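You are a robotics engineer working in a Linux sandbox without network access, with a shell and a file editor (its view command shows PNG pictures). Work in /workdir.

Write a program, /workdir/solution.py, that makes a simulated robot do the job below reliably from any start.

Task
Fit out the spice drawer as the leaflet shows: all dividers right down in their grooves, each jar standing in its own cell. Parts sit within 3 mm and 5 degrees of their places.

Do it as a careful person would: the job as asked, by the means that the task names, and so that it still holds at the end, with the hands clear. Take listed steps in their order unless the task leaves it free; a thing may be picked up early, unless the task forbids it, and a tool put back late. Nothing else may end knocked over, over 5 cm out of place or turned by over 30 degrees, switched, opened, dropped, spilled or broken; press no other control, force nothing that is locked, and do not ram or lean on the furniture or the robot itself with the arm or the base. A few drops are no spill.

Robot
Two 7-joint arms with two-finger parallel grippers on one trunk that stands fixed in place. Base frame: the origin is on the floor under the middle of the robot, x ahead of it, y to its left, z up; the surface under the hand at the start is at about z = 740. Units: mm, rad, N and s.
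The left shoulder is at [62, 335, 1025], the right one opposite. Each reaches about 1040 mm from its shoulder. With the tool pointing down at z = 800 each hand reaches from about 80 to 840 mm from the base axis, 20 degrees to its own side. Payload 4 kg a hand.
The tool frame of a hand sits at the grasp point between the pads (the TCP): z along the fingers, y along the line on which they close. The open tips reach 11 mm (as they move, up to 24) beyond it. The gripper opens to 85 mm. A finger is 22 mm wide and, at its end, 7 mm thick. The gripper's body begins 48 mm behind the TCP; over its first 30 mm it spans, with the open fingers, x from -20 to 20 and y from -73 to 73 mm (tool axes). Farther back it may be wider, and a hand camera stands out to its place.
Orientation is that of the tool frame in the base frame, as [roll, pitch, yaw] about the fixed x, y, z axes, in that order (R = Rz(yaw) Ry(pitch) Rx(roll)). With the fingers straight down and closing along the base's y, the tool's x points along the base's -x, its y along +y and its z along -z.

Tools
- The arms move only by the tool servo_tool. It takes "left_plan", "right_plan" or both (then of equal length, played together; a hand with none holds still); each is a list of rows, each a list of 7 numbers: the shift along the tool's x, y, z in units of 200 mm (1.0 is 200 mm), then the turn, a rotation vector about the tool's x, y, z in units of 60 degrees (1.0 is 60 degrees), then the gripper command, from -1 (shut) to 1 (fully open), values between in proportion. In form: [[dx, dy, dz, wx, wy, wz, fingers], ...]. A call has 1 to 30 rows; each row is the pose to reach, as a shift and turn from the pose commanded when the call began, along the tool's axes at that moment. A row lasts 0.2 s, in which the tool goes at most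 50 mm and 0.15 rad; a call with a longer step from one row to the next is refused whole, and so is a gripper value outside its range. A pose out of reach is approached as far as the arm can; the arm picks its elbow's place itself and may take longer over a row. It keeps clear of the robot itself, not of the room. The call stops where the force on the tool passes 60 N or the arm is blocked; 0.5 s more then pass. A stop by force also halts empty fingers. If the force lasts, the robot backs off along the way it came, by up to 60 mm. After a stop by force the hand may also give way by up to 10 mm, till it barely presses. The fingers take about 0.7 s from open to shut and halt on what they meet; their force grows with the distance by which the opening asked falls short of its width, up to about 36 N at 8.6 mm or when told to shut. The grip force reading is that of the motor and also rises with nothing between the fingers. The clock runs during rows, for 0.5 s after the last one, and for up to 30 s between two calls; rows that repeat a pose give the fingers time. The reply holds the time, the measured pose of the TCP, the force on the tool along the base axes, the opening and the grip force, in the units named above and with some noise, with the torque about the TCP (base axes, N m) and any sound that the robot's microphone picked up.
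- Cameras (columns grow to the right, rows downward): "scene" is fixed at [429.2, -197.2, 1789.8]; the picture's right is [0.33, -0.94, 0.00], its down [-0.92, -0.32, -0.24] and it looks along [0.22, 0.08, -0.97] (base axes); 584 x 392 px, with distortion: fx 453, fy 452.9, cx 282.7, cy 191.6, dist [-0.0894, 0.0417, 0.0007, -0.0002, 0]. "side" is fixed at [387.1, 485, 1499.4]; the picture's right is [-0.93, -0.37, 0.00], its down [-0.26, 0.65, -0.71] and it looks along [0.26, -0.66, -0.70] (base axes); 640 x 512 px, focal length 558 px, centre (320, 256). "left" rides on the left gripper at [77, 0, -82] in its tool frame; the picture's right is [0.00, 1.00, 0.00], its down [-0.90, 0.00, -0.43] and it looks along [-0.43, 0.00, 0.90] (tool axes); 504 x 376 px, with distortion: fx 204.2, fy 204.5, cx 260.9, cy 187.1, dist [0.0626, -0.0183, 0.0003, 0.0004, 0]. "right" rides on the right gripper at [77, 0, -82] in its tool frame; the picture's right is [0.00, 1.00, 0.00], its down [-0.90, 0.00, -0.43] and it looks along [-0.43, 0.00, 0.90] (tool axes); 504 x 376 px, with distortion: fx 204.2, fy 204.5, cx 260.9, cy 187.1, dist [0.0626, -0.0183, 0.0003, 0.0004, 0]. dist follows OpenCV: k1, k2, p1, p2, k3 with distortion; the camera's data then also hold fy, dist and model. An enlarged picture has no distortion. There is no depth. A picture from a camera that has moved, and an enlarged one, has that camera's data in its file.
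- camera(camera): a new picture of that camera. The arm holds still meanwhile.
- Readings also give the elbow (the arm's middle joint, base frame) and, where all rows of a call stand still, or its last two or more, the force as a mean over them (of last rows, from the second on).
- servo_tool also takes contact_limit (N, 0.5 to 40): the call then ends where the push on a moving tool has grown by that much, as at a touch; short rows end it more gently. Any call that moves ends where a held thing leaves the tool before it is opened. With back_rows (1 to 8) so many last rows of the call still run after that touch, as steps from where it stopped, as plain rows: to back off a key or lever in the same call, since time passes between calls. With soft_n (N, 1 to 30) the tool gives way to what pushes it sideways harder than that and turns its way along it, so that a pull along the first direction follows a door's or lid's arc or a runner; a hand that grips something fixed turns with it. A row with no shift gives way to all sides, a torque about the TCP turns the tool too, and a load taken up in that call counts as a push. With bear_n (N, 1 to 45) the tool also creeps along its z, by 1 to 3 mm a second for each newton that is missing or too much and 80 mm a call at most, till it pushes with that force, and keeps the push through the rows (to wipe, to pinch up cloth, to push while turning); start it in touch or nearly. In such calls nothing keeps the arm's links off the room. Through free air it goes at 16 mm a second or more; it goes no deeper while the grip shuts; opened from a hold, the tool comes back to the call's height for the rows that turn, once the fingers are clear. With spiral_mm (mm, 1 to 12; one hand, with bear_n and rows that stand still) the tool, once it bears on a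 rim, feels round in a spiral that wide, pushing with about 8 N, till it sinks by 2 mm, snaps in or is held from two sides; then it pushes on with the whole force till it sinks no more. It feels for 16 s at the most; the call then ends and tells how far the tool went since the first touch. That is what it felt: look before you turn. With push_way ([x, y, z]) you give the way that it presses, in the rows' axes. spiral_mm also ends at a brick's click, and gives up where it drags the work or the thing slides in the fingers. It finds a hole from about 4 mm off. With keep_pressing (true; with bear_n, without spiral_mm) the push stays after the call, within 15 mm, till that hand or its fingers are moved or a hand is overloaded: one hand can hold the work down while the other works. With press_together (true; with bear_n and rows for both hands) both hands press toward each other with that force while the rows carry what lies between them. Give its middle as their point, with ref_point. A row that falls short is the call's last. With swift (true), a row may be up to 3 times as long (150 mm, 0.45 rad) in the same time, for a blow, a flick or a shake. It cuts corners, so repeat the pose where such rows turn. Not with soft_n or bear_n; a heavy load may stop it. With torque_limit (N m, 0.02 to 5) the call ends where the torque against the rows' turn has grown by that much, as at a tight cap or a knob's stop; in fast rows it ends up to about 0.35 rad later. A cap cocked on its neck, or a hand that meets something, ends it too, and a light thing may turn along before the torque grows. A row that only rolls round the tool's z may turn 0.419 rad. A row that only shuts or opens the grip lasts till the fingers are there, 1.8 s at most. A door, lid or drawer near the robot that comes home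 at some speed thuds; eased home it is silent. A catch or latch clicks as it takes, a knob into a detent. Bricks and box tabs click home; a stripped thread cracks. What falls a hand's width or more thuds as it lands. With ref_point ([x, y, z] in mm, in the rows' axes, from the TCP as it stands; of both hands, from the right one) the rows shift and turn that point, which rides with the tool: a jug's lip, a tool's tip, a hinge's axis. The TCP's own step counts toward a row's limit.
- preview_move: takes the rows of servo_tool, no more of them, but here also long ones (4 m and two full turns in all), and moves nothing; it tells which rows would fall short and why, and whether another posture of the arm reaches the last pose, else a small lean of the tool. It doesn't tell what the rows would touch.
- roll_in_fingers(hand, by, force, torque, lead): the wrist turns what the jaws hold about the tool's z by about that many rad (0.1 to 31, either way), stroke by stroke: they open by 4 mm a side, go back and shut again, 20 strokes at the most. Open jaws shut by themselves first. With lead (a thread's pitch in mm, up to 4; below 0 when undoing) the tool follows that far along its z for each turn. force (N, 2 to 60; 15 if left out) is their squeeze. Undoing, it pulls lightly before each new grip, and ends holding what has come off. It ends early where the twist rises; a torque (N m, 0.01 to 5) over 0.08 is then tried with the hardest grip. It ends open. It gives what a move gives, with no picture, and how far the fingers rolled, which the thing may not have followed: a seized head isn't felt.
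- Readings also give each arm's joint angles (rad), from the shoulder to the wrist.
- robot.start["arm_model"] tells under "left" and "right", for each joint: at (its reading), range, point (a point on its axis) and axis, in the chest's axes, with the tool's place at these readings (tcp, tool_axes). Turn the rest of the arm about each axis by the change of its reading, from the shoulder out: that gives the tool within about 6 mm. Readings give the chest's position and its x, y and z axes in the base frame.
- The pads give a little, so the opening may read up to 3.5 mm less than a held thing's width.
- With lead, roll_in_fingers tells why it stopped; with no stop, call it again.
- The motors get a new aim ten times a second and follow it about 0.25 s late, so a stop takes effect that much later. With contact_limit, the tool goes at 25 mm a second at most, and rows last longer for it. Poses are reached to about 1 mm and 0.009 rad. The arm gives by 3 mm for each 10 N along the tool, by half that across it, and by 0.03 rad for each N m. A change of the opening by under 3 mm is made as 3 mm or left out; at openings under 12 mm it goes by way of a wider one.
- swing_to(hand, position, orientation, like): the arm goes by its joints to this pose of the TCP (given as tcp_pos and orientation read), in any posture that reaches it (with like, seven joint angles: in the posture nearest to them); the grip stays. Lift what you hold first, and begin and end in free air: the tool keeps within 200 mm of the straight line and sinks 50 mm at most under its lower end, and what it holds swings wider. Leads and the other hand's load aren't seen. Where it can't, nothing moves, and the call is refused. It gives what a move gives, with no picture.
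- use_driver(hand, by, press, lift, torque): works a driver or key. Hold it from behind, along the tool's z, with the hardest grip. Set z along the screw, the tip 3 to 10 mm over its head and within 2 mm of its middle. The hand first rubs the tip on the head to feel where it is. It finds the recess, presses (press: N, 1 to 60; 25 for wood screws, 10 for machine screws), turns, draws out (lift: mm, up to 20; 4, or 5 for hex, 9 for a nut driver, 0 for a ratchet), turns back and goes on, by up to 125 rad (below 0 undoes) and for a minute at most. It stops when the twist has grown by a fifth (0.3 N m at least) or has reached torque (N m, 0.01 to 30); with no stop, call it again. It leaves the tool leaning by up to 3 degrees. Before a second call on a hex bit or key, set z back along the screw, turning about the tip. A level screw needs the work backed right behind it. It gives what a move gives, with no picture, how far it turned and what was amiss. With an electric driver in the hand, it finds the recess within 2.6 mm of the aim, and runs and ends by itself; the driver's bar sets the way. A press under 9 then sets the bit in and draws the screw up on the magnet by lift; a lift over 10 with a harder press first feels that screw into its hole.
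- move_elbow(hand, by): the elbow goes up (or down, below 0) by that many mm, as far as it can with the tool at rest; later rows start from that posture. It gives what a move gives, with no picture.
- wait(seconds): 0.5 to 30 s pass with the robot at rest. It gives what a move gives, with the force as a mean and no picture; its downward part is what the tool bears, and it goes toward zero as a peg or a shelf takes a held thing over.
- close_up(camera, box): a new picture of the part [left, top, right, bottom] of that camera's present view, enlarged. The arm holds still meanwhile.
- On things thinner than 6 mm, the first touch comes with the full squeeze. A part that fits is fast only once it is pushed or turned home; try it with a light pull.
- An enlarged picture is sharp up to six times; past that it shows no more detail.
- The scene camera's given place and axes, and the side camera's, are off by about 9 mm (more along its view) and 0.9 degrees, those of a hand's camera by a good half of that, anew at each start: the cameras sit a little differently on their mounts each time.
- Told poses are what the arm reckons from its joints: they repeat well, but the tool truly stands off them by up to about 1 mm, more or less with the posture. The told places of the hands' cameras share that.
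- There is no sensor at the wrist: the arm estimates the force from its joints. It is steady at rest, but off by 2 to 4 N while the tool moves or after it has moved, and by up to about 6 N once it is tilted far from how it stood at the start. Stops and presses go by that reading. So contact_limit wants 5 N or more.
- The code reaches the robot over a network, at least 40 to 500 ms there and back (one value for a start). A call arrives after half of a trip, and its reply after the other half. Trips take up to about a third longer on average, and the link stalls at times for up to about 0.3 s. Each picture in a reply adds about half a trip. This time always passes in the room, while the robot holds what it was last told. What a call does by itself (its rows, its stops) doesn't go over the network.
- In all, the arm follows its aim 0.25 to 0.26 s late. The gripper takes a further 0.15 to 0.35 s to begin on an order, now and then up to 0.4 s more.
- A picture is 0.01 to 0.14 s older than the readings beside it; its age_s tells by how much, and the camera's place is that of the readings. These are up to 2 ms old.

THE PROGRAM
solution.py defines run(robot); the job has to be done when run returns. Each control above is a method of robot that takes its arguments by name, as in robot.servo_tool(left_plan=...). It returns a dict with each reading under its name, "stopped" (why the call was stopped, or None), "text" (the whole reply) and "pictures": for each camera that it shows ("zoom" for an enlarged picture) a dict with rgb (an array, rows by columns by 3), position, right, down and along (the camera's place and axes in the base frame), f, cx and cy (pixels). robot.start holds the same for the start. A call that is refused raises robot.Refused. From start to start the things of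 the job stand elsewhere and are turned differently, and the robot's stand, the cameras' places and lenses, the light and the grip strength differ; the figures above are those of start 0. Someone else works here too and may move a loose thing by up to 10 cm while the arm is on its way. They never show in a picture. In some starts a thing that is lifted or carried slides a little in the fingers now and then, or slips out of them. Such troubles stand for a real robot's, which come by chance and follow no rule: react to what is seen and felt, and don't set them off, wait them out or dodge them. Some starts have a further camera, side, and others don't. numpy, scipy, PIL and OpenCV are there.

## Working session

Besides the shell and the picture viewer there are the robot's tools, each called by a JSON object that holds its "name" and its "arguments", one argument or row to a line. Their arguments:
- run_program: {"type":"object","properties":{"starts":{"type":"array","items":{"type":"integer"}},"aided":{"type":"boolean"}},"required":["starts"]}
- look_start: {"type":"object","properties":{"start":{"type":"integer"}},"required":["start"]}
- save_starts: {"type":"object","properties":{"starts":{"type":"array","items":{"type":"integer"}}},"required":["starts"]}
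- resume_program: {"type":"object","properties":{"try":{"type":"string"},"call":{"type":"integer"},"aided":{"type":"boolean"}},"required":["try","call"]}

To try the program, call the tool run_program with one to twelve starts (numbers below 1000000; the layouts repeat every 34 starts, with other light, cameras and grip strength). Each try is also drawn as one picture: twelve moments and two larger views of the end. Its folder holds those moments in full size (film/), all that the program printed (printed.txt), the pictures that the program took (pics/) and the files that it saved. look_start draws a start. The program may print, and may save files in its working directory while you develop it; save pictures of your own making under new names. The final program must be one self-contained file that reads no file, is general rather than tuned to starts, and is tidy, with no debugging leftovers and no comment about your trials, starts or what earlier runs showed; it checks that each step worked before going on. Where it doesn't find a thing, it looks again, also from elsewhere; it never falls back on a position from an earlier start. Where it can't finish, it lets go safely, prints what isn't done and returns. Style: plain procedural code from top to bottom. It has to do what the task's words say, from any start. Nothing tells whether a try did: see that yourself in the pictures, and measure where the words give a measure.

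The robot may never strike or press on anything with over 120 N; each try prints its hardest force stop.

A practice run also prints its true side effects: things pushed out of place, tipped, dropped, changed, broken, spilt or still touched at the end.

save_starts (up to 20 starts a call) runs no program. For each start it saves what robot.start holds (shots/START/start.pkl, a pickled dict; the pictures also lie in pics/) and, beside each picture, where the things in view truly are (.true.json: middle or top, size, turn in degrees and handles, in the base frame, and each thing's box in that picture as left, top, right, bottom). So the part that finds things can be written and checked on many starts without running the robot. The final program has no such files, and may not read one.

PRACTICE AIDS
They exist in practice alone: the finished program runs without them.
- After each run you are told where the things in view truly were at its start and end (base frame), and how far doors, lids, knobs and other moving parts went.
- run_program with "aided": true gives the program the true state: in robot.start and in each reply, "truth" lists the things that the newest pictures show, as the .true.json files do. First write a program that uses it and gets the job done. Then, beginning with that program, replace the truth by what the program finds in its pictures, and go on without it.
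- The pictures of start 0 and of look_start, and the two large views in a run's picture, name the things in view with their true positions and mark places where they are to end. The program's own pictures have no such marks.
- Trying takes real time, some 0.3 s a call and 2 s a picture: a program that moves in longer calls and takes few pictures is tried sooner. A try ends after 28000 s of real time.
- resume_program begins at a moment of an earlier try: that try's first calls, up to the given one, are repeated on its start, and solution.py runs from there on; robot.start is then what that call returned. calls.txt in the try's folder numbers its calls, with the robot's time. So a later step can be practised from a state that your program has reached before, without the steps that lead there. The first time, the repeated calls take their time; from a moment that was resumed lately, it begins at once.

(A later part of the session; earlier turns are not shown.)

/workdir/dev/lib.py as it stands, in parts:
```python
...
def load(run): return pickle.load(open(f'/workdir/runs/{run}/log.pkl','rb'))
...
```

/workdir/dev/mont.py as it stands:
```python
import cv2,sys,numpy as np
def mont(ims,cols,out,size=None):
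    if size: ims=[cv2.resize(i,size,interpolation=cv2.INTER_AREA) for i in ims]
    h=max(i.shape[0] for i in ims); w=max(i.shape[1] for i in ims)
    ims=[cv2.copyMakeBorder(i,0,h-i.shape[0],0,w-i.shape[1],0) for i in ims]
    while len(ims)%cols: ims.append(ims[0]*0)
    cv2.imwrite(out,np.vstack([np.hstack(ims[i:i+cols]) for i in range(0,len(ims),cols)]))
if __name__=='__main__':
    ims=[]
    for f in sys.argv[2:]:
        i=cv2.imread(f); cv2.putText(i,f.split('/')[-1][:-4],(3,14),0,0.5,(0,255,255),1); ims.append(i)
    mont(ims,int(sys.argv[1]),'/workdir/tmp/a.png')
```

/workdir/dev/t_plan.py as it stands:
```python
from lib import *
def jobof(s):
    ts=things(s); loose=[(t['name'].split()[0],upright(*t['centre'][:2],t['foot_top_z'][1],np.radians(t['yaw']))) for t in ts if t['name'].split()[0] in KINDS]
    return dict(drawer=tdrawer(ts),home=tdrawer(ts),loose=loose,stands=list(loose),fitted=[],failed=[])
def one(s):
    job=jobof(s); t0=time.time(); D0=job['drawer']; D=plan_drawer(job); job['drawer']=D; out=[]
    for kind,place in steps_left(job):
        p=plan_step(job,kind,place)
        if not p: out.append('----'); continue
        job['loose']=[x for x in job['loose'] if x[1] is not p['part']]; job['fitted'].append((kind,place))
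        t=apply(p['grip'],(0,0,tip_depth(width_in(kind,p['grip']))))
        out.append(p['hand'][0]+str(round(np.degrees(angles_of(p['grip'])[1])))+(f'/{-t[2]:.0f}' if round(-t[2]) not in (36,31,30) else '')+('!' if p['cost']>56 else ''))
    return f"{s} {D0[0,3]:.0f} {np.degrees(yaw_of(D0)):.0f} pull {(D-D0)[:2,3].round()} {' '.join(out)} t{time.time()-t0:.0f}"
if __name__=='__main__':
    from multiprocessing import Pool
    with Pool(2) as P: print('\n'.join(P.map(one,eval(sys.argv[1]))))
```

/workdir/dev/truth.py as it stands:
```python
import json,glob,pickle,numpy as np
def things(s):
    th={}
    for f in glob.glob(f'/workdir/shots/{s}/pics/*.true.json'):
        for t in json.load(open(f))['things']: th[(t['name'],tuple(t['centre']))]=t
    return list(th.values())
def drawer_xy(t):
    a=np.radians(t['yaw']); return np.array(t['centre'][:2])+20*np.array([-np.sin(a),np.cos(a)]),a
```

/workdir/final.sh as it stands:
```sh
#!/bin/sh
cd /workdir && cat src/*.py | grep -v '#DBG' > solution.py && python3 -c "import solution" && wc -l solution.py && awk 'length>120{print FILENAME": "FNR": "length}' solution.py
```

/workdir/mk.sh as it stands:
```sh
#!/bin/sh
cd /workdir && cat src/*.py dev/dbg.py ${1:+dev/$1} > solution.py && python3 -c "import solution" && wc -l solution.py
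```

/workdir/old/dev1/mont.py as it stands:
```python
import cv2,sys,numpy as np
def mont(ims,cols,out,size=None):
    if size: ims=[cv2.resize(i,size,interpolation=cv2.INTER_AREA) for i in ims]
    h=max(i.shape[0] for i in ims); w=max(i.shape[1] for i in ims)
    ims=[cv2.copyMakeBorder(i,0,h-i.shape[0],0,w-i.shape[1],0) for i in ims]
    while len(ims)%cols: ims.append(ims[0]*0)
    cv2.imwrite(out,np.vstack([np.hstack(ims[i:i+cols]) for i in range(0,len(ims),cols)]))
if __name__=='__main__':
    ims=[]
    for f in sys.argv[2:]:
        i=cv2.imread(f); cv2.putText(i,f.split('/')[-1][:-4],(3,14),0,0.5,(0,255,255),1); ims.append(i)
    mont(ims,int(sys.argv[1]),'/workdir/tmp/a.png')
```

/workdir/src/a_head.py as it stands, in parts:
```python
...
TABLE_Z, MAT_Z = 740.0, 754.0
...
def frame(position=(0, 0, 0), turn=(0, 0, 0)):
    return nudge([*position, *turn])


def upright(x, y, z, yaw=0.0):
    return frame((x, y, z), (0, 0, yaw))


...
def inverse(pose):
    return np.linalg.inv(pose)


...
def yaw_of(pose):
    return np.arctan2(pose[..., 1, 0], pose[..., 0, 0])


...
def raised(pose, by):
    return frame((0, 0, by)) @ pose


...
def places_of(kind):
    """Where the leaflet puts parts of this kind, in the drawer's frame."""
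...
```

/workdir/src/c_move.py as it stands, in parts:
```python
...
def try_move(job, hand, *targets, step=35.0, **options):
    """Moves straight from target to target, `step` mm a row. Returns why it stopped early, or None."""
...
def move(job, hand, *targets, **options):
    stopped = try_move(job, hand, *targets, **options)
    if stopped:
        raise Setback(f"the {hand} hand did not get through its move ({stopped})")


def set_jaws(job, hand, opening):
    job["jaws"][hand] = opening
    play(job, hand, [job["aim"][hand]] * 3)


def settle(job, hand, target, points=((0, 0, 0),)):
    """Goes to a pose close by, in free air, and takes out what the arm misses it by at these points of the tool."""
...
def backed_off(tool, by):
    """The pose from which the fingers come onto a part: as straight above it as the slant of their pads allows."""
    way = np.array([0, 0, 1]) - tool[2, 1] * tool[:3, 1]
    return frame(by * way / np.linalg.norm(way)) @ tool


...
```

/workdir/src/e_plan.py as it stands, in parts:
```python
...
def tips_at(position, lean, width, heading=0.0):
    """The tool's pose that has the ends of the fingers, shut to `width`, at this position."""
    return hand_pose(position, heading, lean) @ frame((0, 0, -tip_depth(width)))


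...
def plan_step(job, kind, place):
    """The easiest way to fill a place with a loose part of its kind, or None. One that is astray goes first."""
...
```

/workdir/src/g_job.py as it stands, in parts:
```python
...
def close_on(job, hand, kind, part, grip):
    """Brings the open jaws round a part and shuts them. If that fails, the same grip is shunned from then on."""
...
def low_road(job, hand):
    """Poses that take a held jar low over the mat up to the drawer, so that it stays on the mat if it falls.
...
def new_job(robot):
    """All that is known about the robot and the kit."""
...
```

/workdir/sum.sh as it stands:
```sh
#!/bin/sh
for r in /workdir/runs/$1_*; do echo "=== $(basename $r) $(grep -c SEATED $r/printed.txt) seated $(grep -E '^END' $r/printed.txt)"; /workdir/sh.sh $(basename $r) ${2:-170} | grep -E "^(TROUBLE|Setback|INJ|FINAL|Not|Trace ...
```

```bash
cd /workdir; cat dev/t_road.py; cat dev/lib.py; grep -h "left the tool" runs/0[2-4]*/printed.txt | wc -l; for r in runs/0[2-4]*; do grep -H -B3 -A1 "mv .*left the tool" $r/printed.txt | grep -E "mv|CHANGED" | sed 's/, /,/g; s/printed.txt//; s/runs\///' | sed -E 's/ err .* w / w /; s/ q \[[^]]*\]//' | cut -c1-150; done | head -150
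```

```text
from lib import *
from t_plan import jobof
def one(s):
    job=jobof(s); D0=job['drawer']; D=plan_drawer(job); job['drawer']=D; out=[]
    im=np.full((330,330,3),255,np.uint8)
    def px(p): return (int(165-(p[1]-D0[1,3]-200)*0.6),int(165-(p[0]-D0[0,3])*0.6))
    def rect(b,c):
        pose,lo,hi,_=b; cv2.polylines(im,[np.array([px(apply(pose,(x,y,0))) for x,y in ((lo[0],lo[1]),(hi[0],lo[1]),(hi[0],hi[1]),(lo[0],hi[1]))])],True,c)
    for b in drawer_boxes(D): rect(b,(0,100,160))
    for b in holder_boxes(job['stands']): rect(b,(0,0,0))
    col=dict(chili=(0,0,255),mustard=(0,190,220),parsley=(0,160,0),pepper=(70,70,70))
    for kind,place in steps_left(job):
        p=plan_step(job,kind,place)
        if not p: out.append('----'); continue
        job['loose']=[x for x in job['loose'] if x[1] is not p['part']]
        t=apply(p['grip'],(0,0,tip_depth(width_in(kind,p['grip']))))
        if kind in JARS:
            job['held']=kind,inverse(p['grip']); job['aim']={p['hand']:raised(p['part']@p['grip'],25)}
            t0=time.time(); road=low_road(job,p['hand']); pts=[(r@job['held'][1])[:3,3] for r in road]
            cv2.circle(im,px(pts[0]),13,col[kind]); cv2.circle(im,px(pts[-1]),13,col[kind]); cv2.polylines(im,[np.array([px(q) for q in pts])],False,col[kind])
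            for q in pts: cv2.circle(im,px(q),2,col[kind],-1)
        job['fitted'].append((kind,place))
        out.append(p['hand'][0]+str(round(np.degrees(angles_of(p['grip'])[1])))+(f'/{-t[2]:.0f}' if round(-t[2]) not in (36,31,30) else '')+('!' if p['cost']>56 else ''))
    cv2.putText(im,str(s),(3,14),0,0.5,(0,0,0))
    return f"{s} {D0[0,3]:.0f} {np.degrees(yaw_of(D0)):.0f} pull {(D-D0)[:2,3].round()} {' '.join(out[7:])} t{time.time()-t0:.1f}",im
if __name__=='__main__':
    from multiprocessing import Pool
    with Pool(2) as P: r=P.map(one,eval(sys.argv[1]))
    print('\n'.join(x[0] for x in r)); ims=[x[1] for x in r]; ims+=[ims[0]*0]*(-len(ims)%6)
    cv2.imwrite('/workdir/tmp/road.png',np.vstack([np.hstack(ims[i:i+6]) for i in range(0,len(ims),6)]))
import sys,pickle,time,glob,json
sys.path.insert(0,'/workdir/dev')
src=''.join(open(f).read() for f in sorted(glob.glob('/workdir/src/*.py')))
exec(compile(src,'SRC','exec')); exec(open('/workdir/dev/dbg.py').read())
from mont import mont
from truth import things
np.set_printoptions(precision=2,suppress=True,linewidth=200)
def tdrawer(ts):
    t=[t for t in ts if t['name']=='spice drawer'][0]
    return upright(*t['centre'][:2],MAT_Z,np.radians(t['yaw']))@frame((0,20,0))
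def draw(view,items,scale=2):
    im=cv2.resize(np.clip(view['image'],0,255).astype(np.uint8)[:,:,::-1],None,fx=scale,fy=scale,interpolation=cv2.INTER_CUBIC).copy()
    for model,pose,col in items:
        spin,seen=facing(view,model,pose[None]); p=apply(pose@spin[0],model['edges'][seen[0],0])
        p=p[in_sight(view,p,[(pose@a,b,c,d) for a,b,c,d in model['boxes']])]
        for x,y in (project(view,p)+0.5)*scale-0.5: cv2.circle(im,(int(round(x)),int(round(y))),1 if scale>1 else 0,col,-1)
    return im
def load(run): return pickle.load(open(f'/workdir/runs/{run}/log.pkl','rb'))
def view_of(e):
    hands=[p for h in HANDS for p in gripper_boxes(e['tool'][h],e['width'][h])]
    return make_view(e['pic'],e['mount'],e.get('gains',(1,1,1)),hands)
def tparts(ts):
    return [(t['name'].split()[0],upright(*t['centre'][:2],t['centre'][2]+height_of(t['name'].split()[0])/2,np.radians(t['yaw']))) for t in ts if t['name'].split()[0] in KINDS and t['tilt']<2]
def crop(view,im,pt,r,scale):
    x,y=((project(view,pt)+0.5)*scale).astype(int); im=np.pad(im,((r,r),(r,r),(0,0))); x=np.clip(x,0,im.shape[1]-2*r); y=np.clip(y,0,im.shape[0]-2*r)
    return im[y:y+2*r,x:x+2*r]
34
020_start44/-   mv r 362.4 [692.3,-366.3,804.0] hlc [3,15,0] w 16.5 10  
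020_start44/-   mv r 364.1 [691.9,-366.5,805.2] hlc [3,15,0] w 6.1   
020_start44/-   mv r 365.3 [691.8,-366.6,829.7] hlc [3,15,0] w 6.1   
020_start44/:   mv r 366.8 [689.8,-358.7,934.8] hlc [5,15,0] w 0.0  stopped in row 5 (right hand): the held thing left the tool; the comma 
021_start42/-   mv r 456.2 [661.3,-249.9,804.1] hlc [1,15,0] w 16.8 10  
021_start42/-   mv r 458.0 [661.1,-249.5,804.2] hlc [1,15,0] w 6.0   
021_start42/-   mv r 460.0 [661.5,-249.4,828.0] hlc [1,15,0] w 6.0   
021_start42/:   mv r 461.6 [661.0,-248.6,931.3] hlc [1,15,0] w 0.0  stopped in row 4 (right hand): the held thing left the tool; the comma 
024_start69/-   mv l 221.2 [690.4,141.9,801.5] hlc [1,25,0] w 17.2 10  
024_start69/-   mv l 223.0 [690.5,141.7,801.6] hlc [1,25,0] w 6.0   
024_start69/-   mv l 224.2 [691.0,141.7,827.0] hlc [1,25,0] w 6.0   
024_start69/:   mv l 226.1 [689.0,97.6,933.8] hlc [-16,25,0] w 0.0  stopped in row 7 (left hand): the held thing left the tool; the comman {'heard': '
024_start69/-   !CHANGED long divider [694.0,163.0,781.0] yaw 1.0 tilt 58 [764.0,799.0] from [694.0,143.0,782.0]
025_start60/-   mv l 441.7 [449.7,300.1,1107.4] hlc [-58,49,0] w 84.7   
025_start60/:   mv r 444.8 [718.4,-50.9,924.2] hlc [89,20,0] w 0.0  stopped in row 10 (right hand): the held thing left the tool; the comm 
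025_start60/-   !CHANGED long divider [719.0,-58.0,825.0] yaw -91.0 tilt 14 [765.0,885.0] from [760.0,71.0,832.0]
025_start60/-   mv l 818.9 [756.9,235.6,795.9] hlc [-1,20,0] w 6.1   
025_start60/-   mv l 820.4 [757.2,235.9,820.8] hlc [-1,20,0] w 6.1   
025_start60/:   mv l 822.3 [756.6,235.2,923.4] hlc [-1,20,0] w 0.0  stopped in row 4 (left hand): the held thing left the tool; the comman 
025_start60/-   !CHANGED long divider [739.0,238.0,782.0] yaw 0.0 tilt 1 [754.0,810.0] from [734.0,237.0,783.0]
030_start73/-   mv l 186.2 [576.4,212.9,801.7] hlc [3,20,0] w 17.3 10  
030_start73/-   mv l 188.0 [576.5,212.8,802.0] hlc [3,20,0] w 5.9   
030_start73/-   mv l 189.3 [577.1,213.5,827.4] hlc [3,20,0] w 5.9   
030_start73/:   mv l 193.5 [612.4,-31.4,933.7] hlc [-93,20,0] w 0.0  stopped in row 19 (left hand): the held thing left the tool; the comma 
030_start73/-   !CHANGED long divider [604.0,-12.0,827.0] yaw -77.0 tilt 15 [766.0,889.0] from [582.0,171.0,782.0]
031_start74/-   mv l 916.5 [554.7,154.0,779.0] hlc [1,39,0] w 54.5   
031_start74/-   mv l 918.0 [554.0,154.0,803.2] hlc [1,39,0] w 53.5   
031_start74/:   mv l 919.0 [553.9,153.6,812.2] hlc [1,39,0] w 49.2  stopped in row 1 (left hand): the held thing left the tool; the comman 
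031_start74/-   mv l 2532.1 [789.8,337.2,834.2] hlc [-1,19,0] w 55.2 10  
031_start74/-   mv l 2534.0 [789.7,337.0,834.3] hlc [-1,19,0] w 43.7   
031_start74/-   mv l 2535.5 [790.2,337.8,859.0] hlc [-1,19,0] w 43.7   
031_start74/:   mv l 2537.9 [701.5,147.1,874.0] hlc [-1,20,0] w 37.2  stopped in row 8 (left hand): the held thing left the tool; the comman 
031_start74/-   !CHANGED chili jar [674.0,183.0,776.0] yaw -67.0 tilt 90 [745.0,807.0] from [793.0,337.0,799.0]
031_start74/-   mv l 2916.1 [561.3,330.0,832.5] hlc [-2,21,0] w 54.7 10  
031_start74/-   mv l 2917.9 [561.6,329.9,833.2] hlc [-2,21,0] w 43.9   
031_start74/-   mv l 2919.4 [562.0,330.8,858.1] hlc [-2,21,0] w 43.9   
031_start74/:   mv l 2921.4 [581.5,184.0,873.6] hlc [-2,21,0] w 37.2  stopped in row 6 (left hand): the held thing left the tool; the comman {'heard':
031_start74/-   !CHANGED pepper jar [265.0,229.0,51.0] yaw -179.0 tilt 154 [1.0,102.0] from [565.0,330.0,799.0]
033_start106/-   mv l 843.9 [613.5,175.3,889.4] hlc [0,20,0] w 85.3 15  
033_start106/-   mv l 847.1 [613.7,175.7,833.7] hlc [0,20,0] w 85.3 10  
033_start106/-   mv l 849.6 [613.7,175.8,833.9] hlc [0,20,0] w 44.1   
033_start106/:   mv l 851.9 [732.6,190.1,874.1] hlc [0,20,0] w 38.0  stopped in row 6 (left hand): the held thing left the tool; the comman 
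033_start106/-   !CHANGED pepper jar [688.0,184.0,799.0] yaw -83.0 tilt 0 [754.0,844.0] from [616.0,176.0,799.0]
036_start90/-   mv l 1454.2 [558.9,223.9,833.2] hlc [0,25,0] w 55.3 10  
036_start90/-   mv l 1455.8 [559.0,223.9,833.3] hlc [0,25,-1] w 44.0   
036_start90/-   mv l 1457.0 [559.3,223.4,858.6] hlc [0,25,-1] w 44.0   
036_start90/:   mv l 1460.8 [592.0,67.7,874.0] hlc [1,25,-1] w 38.1  stopped in row 9 (left hand): the held thing left the tool; the comman 
036_start90/-   !CHANGED parsley jar [592.0,130.0,799.0] yaw -77.0 tilt 0 [754.0,844.0] from [561.0,224.0,799.0]
038_start93/-   mv l 656.3 [573.4,167.4,781.2] hlc [3,0,0] w 56.0   
038_start93/-   mv l 657.5 [572.9,166.8,805.9] hlc [3,0,0] w 56.0   
038_start93/:   mv l 658.2 [573.5,167.1,814.4] hlc [3,0,0] w 49.9  stopped in row 1 (left hand): the held thing left the tool; the comman 
038_start93/-   mv r 1567.2 [603.1,-381.8,779.6] hlc [0,0,0] w 67.2 10  
038_start93/-   mv r 1568.8 [603.1,-381.8,779.7] hlc [0,0,0] w 56.0   
038_start93/-   mv r 1570.0 [602.7,-381.8,804.1] hlc [0,1,0] w 56.0   
038_start93/:   mv r 1571.6 [595.4,-330.3,902.2] hlc [-2,-2,9] w 49.9  stopped in row 6 (right hand): the held thing left the tool; the comma {'heard'
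038_start93/-   !CHANGED short divider [580.0,-380.0,771.0] yaw 1.0 tilt 90 [768.0,774.0] from [577.0,-382.0,771.0]
038_start97/-   mv l 1377.2 [798.8,301.5,834.6] hlc [1,24,0] w 54.7 10  
038_start97/-   mv l 1379.0 [798.7,301.6,835.0] hlc [1,24,0] w 43.9   
038_start97/-   mv l 1380.2 [798.1,301.7,859.7] hlc [1,24,0] w 43.9   
038_start97/:   mv l 1383.3 [718.8,268.9,873.1] hlc [1,24,0] w 38.1  stopped in row 5 (left hand): the held thing left the tool; the comman 
043_start112/-   mv l 711.2 [506.0,288.4,835.3] hlc [1,20,0] w 55.2 10  
043_start112/-   mv l 713.0 [505.8,288.2,835.7] hlc [1,20,0] w 43.7   
043_start112/-   mv l 714.2 [506.3,287.7,860.3] hlc [1,20,0] w 43.7   
043_start112/:   mv l 717.6 [632.6,243.3,876.8] hlc [2,20,0] w 36.8  stopped in row 7 (left hand): the held thing left the tool; the comman 
043_start112/-   !CHANGED pepper jar [542.0,331.0,786.0] yaw -102.0 tilt 76 [749.0,822.0] from [507.0,288.0,799.0]
```

```bash
cd /workdir; cat > dev/t_112.py <<'E'
from lib import *
L=load('043_start112'); e=L[134]
job=dict(drawer=e['drawer'],home=e['drawer'],fitted=e['fitted'],loose=[],failed=[],setbacks=0)
job['stands']=[x for x in L[[i for i,x in enumerate(L) if x['tag'] and x['tag'].startswith('pick')][0]]['loose']]
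part=e['loose'][0][1]
job['loose']=e['loose']; p=plan_step(job,'pepper',places_of('pepper')[0]); job['loose']=[]
job['held']='pepper',inverse(p['grip']); job['aim']={'left':raised(p['part']@p['grip'],25)}
for r in low_road(job,'left'): print((r@job['held'][1])[:3,3])
for k,s in job['stands']: print(k,s[:3,3],np.degrees(yaw_of(s)))
print([t for t in L[0]['truth'] if 'board' in t['name']])
ims=[]
for i in (133,134,137,138,139):
    ims.append(cv2.resize(L[i]['pic']['rgb'][:,:,::-1],(504,376)))
ims.append(ims[0]*0)
cv2.imwrite('/workdir/tmp/a.png',np.vstack([np.hstack(ims[:3]),np.hstack(ims[3:])]))
E
cd dev; OMP_NUM_THREADS=1 python3 t_112.py; sed -n 355,362p ../runs/043_start112/calls.txt
```

```text
[507.82 287.72 884.14]
[531.82 303.72 884.14]
[563.82 303.72 884.14]
[587.82 295.72 884.14]
[611.82 279.72 884.14]
[627.82 255.72 884.14]
[643.82 223.72 884.14]
[651.82 199.72 884.14]
[651.82 167.72 884.14]
[651.82 135.72 884.14]
[651.82 103.72 884.14]
parsley [591.7  312.41 842.47] 3.7898981120451856
mustard [668.01 317.07 842.52] -1.3805175544775212
pepper [506.57 288.05 842.53] 1.6813488491822142
chili [733.11 323.14 842.5 ] 0.3461222381330832
long [635.89 205.31 809.05] 3.5901442887992285
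long [632.45 248.39 809.04] 3.5356194765085847
short [ 662.3  -280.97  811.28] 3.57705429904246
short [ 659.57 -238.21  811.46] 3.5672804968050125
short [ 665.45 -323.89  811.65] 3.5637377920753917
short [ 667.32 -366.68  811.54] 3.5273647395950434
long [638.56 162.3  809.2 ] 3.5508263051089104
[]
355 711.2 s servo_tool
356 713.0 s servo_tool
357 714.2 s servo_tool
358 717.6 s servo_tool
359 718.5 s servo_tool
360 720.1 s servo_tool
361 721.5 s servo_tool
362 726.3 s servo_tool
```

View /workdir/tmp/a.png

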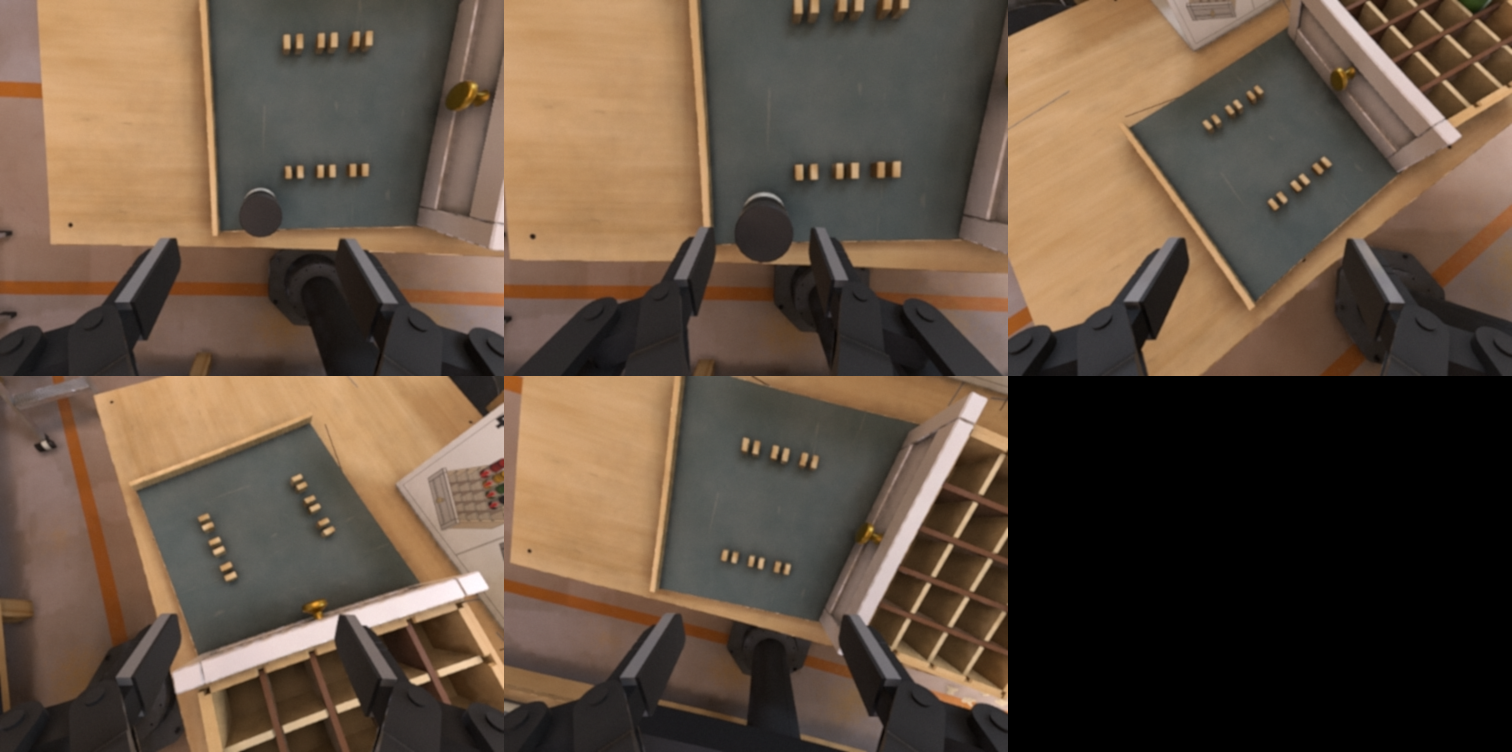

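```bash
cd /workdir; cat dev/exp_drop.py | head -50; cat > dev/exp_slip.py <<'E'

P = dict(step=35, squeeze=6.5, lean=20, lift=40, centre=0.5)
exec(open('/workdir/dev/P.txt').read()) if False else None
def real_run(robot):
    global SQUEEZE, JAR_LIFT
    SQUEEZE, JAR_LIFT = P["squeeze"], P["lift"]
    job = new_job(robot); hand, kind = "left", "pepper"
    job["drawer"] = job["home"] = upright(629, -61, MAT_Z, np.radians(175)) @ frame((0, 20, 0))
    job["stands"] = [("long", upright(x, y, 810, 0.062)) for x, y in ((635.9, 205.3), (632.5, 248.4), (638.6, 162.3))] + [("short", upright(664, -300, 810, 0.062))]
    part = upright(507.5, 287.5, 844, 0.03); a = np.radians(P["lean"])
    grip = tips_at((31 * np.tan(a) * P["centre"], 0, -31), a, 44)
    set_jaws(job, hand, 55)
    settle(job, hand, backed_off(part @ grip, 55))
    close_on(job, hand, kind, part, grip)
    move(job, hand, raised(job["aim"][hand], 25), step=12)
    road = low_road(job, hand)
    stop = try_move(job, hand, *road, step=P["step"]) or try_move(job, hand, raised(job["aim"][hand], 90), step=P["step"])
    print("STOP", stop, P)
    for _ in range(3):
        r = robot.wait(seconds=0.5); t = [t for t in r["truth"] if t["name"].startswith("pepper")]
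        print("JAR", r["time"], [(x["centre"], x["tilt"], x["yaw"]) for x in t])
E
sed -i '/P.txt/d' dev/exp_slip.py; ./mk.sh exp_slip.py
```

```text
def truth_jar(job, name="pepper"):
    ts = job["robot"].camera(camera="scene")["truth"] + job["robot"].camera(camera="left")["truth"]
    return next((t for t in ts if t["name"].startswith(name)), None)
def run(robot):
    robot.start.setdefault("pictures", {}).update({h: robot.camera(camera=h)["pictures"][h] for h in HANDS})
    job = new_job(robot); job["drawer"] = upright(650, -160, MAT_Z); hand = "left"
    park(job, "right"); park(job, "left")
    grip = top_grips("pepper")[0][1]
    # (start of the run-up, direction, rows before the jaws open)
    for a, way, k in TRIALS:
        t = truth_jar(job)
        if t is None or t["tilt"] > 3: print("RESULT not standing", t); break
        part = upright(*t["centre"][:2], MAT_Z + JAR_HEIGHT)
        go_empty(job, hand, backed_off(part @ grip, 110)); settle(job, hand, backed_off(part @ grip, 55))
        close_on(job, hand, "pepper", part, grip)
        start = upright(*a, MAT_Z + JAR_HEIGHT + JAR_LIFT) @ grip
        if try_move(job, hand, raised(job["aim"][hand], JAR_LIFT), start): print("RESULT real slip", truth_jar(job)); job["holder"] = job["held"] = None; set_jaws(job, hand, 60); withdraw(job, hand); park(job, hand); continue
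        rows = []
        for i in range(1, k + 3):
            st = inverse(job["aim"][hand]) @ frame(np.r_[np.array(way) * 32.0 * i, 0]) @ start
            rows.append([float(v) for v in (*st[:3, 3] / 200, *turn_of(st) / (np.pi / 3), 2 * (job["jaws"][hand] if i < k else 49) / OPEN - 1)])
        job["now"] = robot.servo_tool(left_plan=rows); job["aim"][hand] = told_pose(job, hand); job["jaws"][hand] = 49; job["holder"] = job["held"] = None
        withdraw(job, hand); park(job, hand); t = truth_jar(job)
        print("RESULT", a, way, k, "->", t and (t["centre"], "tilt", t["tilt"]))
    print(" " * 3000)
TRIALS = [((735, 190), (0, -1), 1), ((735, 190), (0, -1), 2), ((620, 178), (1, 0), 1), ((735, 190), (0, -1), 3), ((620, 178), (1, 0), 2), ((735, 190), (0, -1), 2), ((630, 178), (0, -1), 1), ((630, 178), (0, -1), 2), ((630, 178), (0, -1), 3)]
1984 solution.py
```

{"name": "resume_program", "arguments": {
  "try": "043_start112",
  "call": 351,
  "aided": true
}}

```text
start 112: the program ran to its end; ended at 720 s after 11 calls; force stops 0; side effects: none; picture: runs/044_start112/film.png
truly, at the start (base frame, mm): spice drawer middle [629.0, -61.0, 800.0], turned 175.0 degrees; long divider middle [637.0, 162.0, 782.0], turned 3.0 degrees; long divider middle [635.0, 205.0, 782.0], turned 3.0 degrees; long divider middle [632.0, 248.0, 782.0], turned 3.0 degrees; short divider middle [661.0, -237.0, 782.0], turned 3.0 degrees; short divider middle [663.0, -280.0, 782.0], turned 3.0 degrees; short divider middle [666.0, -323.0, 782.0], turned 3.0 degrees; short divider middle [668.0, -366.0, 782.0], turned 3.0 degrees; chili jar middle [731.0, 322.0, 799.0], turned -80.0 degrees; mustard jar middle [667.0, 316.0, 799.0], turned -95.0 degrees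; parsley jar middle [591.0, 312.0, 799.0], turned -83.0 degrees; pepper jar middle [507.0, 288.0, 799.0], turned -4.0 degrees; spice drawer kit board middle [649.0, -38.0, 754.0], turned -87.0 degrees
truly, at the end (base frame, mm): spice drawer middle [629.0, -61.0, 800.0], turned 175.0 degrees; long divider middle [628.0, -81.0, 794.0], turned -5.0 degrees; long divider middle [623.0, -134.0, 794.0], turned -5.0 degrees; long divider middle [632.0, -27.0, 794.0], turned -5.0 degrees; short divider middle [547.0, -73.0, 794.0], turned 85.0 degrees; short divider middle [601.0, -78.0, 794.0], turned 85.0 degrees; short divider middle [708.0, -87.0, 794.0], turned 85.0 degrees; short divider middle [655.0, -83.0, 794.0], turned 85.0 degrees; chili jar middle [728.0, -170.0, 811.0], turned -114.0 degrees; mustard jar middle [674.0, -166.0, 811.0], turned -115.0 degrees; parsley jar middle [622.0, -162.0, 811.0], turned -106.0 degrees; pepper jar middle [586.0, 297.0, 799.0], turned -11.0 degrees; spice drawer kit board middle [649.0, -38.0, 754.0], turned -87.0 degrees; spice drawer leaflet middle [975.0, -8.0, 873.0], turned -88.0 degrees
HOME [649.0, -38.0, 754.0]
   mv l 705.5 [506.1, 289.3, 944.3] hlc [1, 20, 0] err [0.2, -0.3, -0.1] [5, -9, 2] F [-0.6, 0.6, -1.0] w 55.2 q [0.0, 0.2, -0.1, 2.0, 0.1, 0.6, -0.3]   
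   mv l 708.3 [505.1, 286.8, 887.9] hlc [2, 20, 0] err [-0.5, -0.6, -0.8] [1, -2, -2] F [-0.5, 0.8, 0.4] w 55.2 q [0.1, 0.3, -0.0, 2.1, 0.2, 0.4, -0.4] 15  
   mv l 711.2 [504.8, 286.4, 832.5] hlc [2, 20, 0] err [-0.8, -1.0, -1.2] [6, -8, 0] F [-1.2, 1.2, 0.1] w 55.2 q [0.2, 0.5, 0.0, 2.2, 0.2, 0.2, -0.4] 10  
   mv l 713.0 [505.2, 287.2, 833.6] hlc [2, 20, 0] err [-0.4, -0.2, -0.1] [6, -8, 0] F [-1.1, 1.5, 0.2] w 43.7 q [0.2, 0.5, 0.0, 2.2, 0.2, 0.2, -0.4]   
   mv l 714.2 [505.0, 287.2, 858.3] hlc [2, 20, 0] err [-0.6, -0.2, -0.4] [6, -8, 0] F [-0.1, 0.5, -1.6] w 43.7 q [0.1, 0.4, -0.0, 2.1, 0.2, 0.3, -0.4]   
   mv l 716.9 [624.7, 251.0, 872.3] hlc [2, 20, 0] err [-32.9, 147.6, -1.3] [8, -7, -1] F [-2.1, 0.8, -0.7] w 36.8 q [0.1, 0.6, -0.1, 1.7, 0.2, 0.5, -0.4]  stopped in row 8 (left hand): the held thing left the tool; the comman 
   !CHANGED pepper jar [586.0, 297.0, 799.0] yaw -11.0 tilt 0 [754.0, 844.0] from [507.0, 288.0, 799.0]
STOP stopped in row 8 (left hand): the held thing left the tool; the commanded pose is now the measured one {'step': 35, 'squeeze': 6.5, 'lean': 20, 'lift': 40, 'centre': 0.5}
JAR 718.0 [([586.0, 297.0, 799.0], 0, -11.0)]
JAR 719.1 [([586.0, 297.0, 799.0], 0, -11.0)]
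JAR 720.2 [([586.0, 297.0, 799.0], 0, -11.0)]
```

```bash
cd /workdir; cat >> dev/exp_slip.py <<'E'
def dbg(*a): pass
E
cat > exp.sh <<'E'
#!/bin/sh
cd /workdir; ./mk.sh exp_slip.py >/dev/null; echo "P.update($1)" >> solution.py
E
chmod +x exp.sh; ./exp.sh "centre=0.85"
```

```text
(no output)
```

{"name": "resume_program", "arguments": {
  "try": "043_start112",
  "call": 351,
  "aided": true
}}

```text
start 112: the program ran to its end; ended at 725 s after 13 calls; force stops 0; side effects: spice pepper is still touched; picture: runs/045_start112/film.png
truly, at the start (base frame, mm): spice drawer middle [629.0, -61.0, 800.0], turned 175.0 degrees; long divider middle [637.0, 162.0, 782.0], turned 3.0 degrees; long divider middle [635.0, 205.0, 782.0], turned 3.0 degrees; long divider middle [632.0, 248.0, 782.0], turned 3.0 degrees; short divider middle [661.0, -237.0, 782.0], turned 3.0 degrees; short divider middle [663.0, -280.0, 782.0], turned 3.0 degrees; short divider middle [666.0, -323.0, 782.0], turned 3.0 degrees; short divider middle [668.0, -366.0, 782.0], turned 3.0 degrees; chili jar middle [731.0, 322.0, 799.0], turned -80.0 degrees; mustard jar middle [667.0, 316.0, 799.0], turned -95.0 degrees; parsley jar middle [591.0, 312.0, 799.0], turned -83.0 degrees; pepper jar middle [507.0, 288.0, 799.0], turned -4.0 degrees; spice drawer kit board middle [649.0, -38.0, 754.0], turned -87.0 degrees
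truly, at the end (base frame, mm): spice drawer middle [629.0, -61.0, 800.0], turned 175.0 degrees; long divider middle [628.0, -81.0, 794.0], turned -5.0 degrees; long divider middle [623.0, -134.0, 794.0], turned -5.0 degrees; long divider middle [632.0, -27.0, 794.0], turned -5.0 degrees; short divider middle [547.0, -73.0, 794.0], turned 85.0 degrees; short divider middle [601.0, -78.0, 794.0], turned 85.0 degrees; short divider middle [708.0, -87.0, 794.0], turned 85.0 degrees; short divider middle [655.0, -83.0, 794.0], turned 85.0 degrees; chili jar middle [728.0, -170.0, 811.0], turned -114.0 degrees; mustard jar middle [674.0, -166.0, 811.0], turned -115.0 degrees; parsley jar middle [622.0, -162.0, 811.0], turned -106.0 degrees; pepper jar middle [651.0, 104.0, 928.0], turned -8.0 degrees; spice drawer kit board middle [649.0, -38.0, 754.0], turned -87.0 degrees; spice drawer leaflet middle [975.0, -8.0, 873.0], turned -88.0 degrees
HOME [649.0, -38.0, 754.0]
STOP None {'step': 35, 'squeeze': 6.5, 'lean': 20, 'lift': 40, 'centre': 0.85}
JAR 722.6 [([651.0, 104.0, 928.0], 1, -8.0)]
JAR 723.7 [([651.0, 104.0, 928.0], 1, -8.0)]
JAR 724.8 [([651.0, 104.0, 928.0], 1, -8.0)]
```

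```bash
cd /workdir; ./exp.sh "centre=0.1"
```

```text
(no output)
```

{"name": "resume_program", "arguments": {
  "try": "043_start112",
  "call": 351,
  "aided": true
}}

```text
start 112: the program ran to its end; ended at 724 s after 13 calls; force stops 0; side effects: spice pepper is still touched; picture: runs/046_start112/film.png
truly, at the start (base frame, mm): spice drawer middle [629.0, -61.0, 800.0], turned 175.0 degrees; long divider middle [637.0, 162.0, 782.0], turned 3.0 degrees; long divider middle [635.0, 205.0, 782.0], turned 3.0 degrees; long divider middle [632.0, 248.0, 782.0], turned 3.0 degrees; short divider middle [661.0, -237.0, 782.0], turned 3.0 degrees; short divider middle [663.0, -280.0, 782.0], turned 3.0 degrees; short divider middle [666.0, -323.0, 782.0], turned 3.0 degrees; short divider middle [668.0, -366.0, 782.0], turned 3.0 degrees; chili jar middle [731.0, 322.0, 799.0], turned -80.0 degrees; mustard jar middle [667.0, 316.0, 799.0], turned -95.0 degrees; parsley jar middle [591.0, 312.0, 799.0], turned -83.0 degrees; pepper jar middle [507.0, 288.0, 799.0], turned -4.0 degrees; spice drawer kit board middle [649.0, -38.0, 754.0], turned -87.0 degrees
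truly, at the end (base frame, mm): spice drawer middle [629.0, -61.0, 800.0], turned 175.0 degrees; long divider middle [628.0, -81.0, 794.0], turned -5.0 degrees; long divider middle [623.0, -134.0, 794.0], turned -5.0 degrees; long divider middle [632.0, -27.0, 794.0], turned -5.0 degrees; short divider middle [547.0, -73.0, 794.0], turned 85.0 degrees; short divider middle [601.0, -78.0, 794.0], turned 85.0 degrees; short divider middle [708.0, -87.0, 794.0], turned 85.0 degrees; short divider middle [655.0, -83.0, 794.0], turned 85.0 degrees; chili jar middle [728.0, -170.0, 811.0], turned -114.0 degrees; mustard jar middle [674.0, -166.0, 811.0], turned -115.0 degrees; parsley jar middle [622.0, -162.0, 811.0], turned -106.0 degrees; pepper jar middle [667.0, 105.0, 930.0], turned -4.0 degrees; spice drawer kit board middle [649.0, -38.0, 754.0], turned -87.0 degrees; spice drawer leaflet middle [975.0, -8.0, 873.0], turned -88.0 degrees
HOME [649.0, -38.0, 754.0]
STOP None {'step': 35, 'squeeze': 6.5, 'lean': 20, 'lift': 40, 'centre': 0.1}
JAR 721.4 [([667.0, 105.0, 930.0], 1, -4.0)]
JAR 722.5 [([667.0, 105.0, 930.0], 1, -4.0)]
JAR 723.5 [([667.0, 105.0, 930.0], 1, -4.0)]
```

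```bash
cd /workdir; ./final.sh; grep -n "dbg\|\"tag\"\|truth" solution.py; python3 -m pyflakes solution.py 2>&1 | head; cp solution.py old/final_047.py; rm -rf old/src_047; cp -r src old/src_047
```

```text
1825 solution.py
python3.13: No module named pyflakes
```

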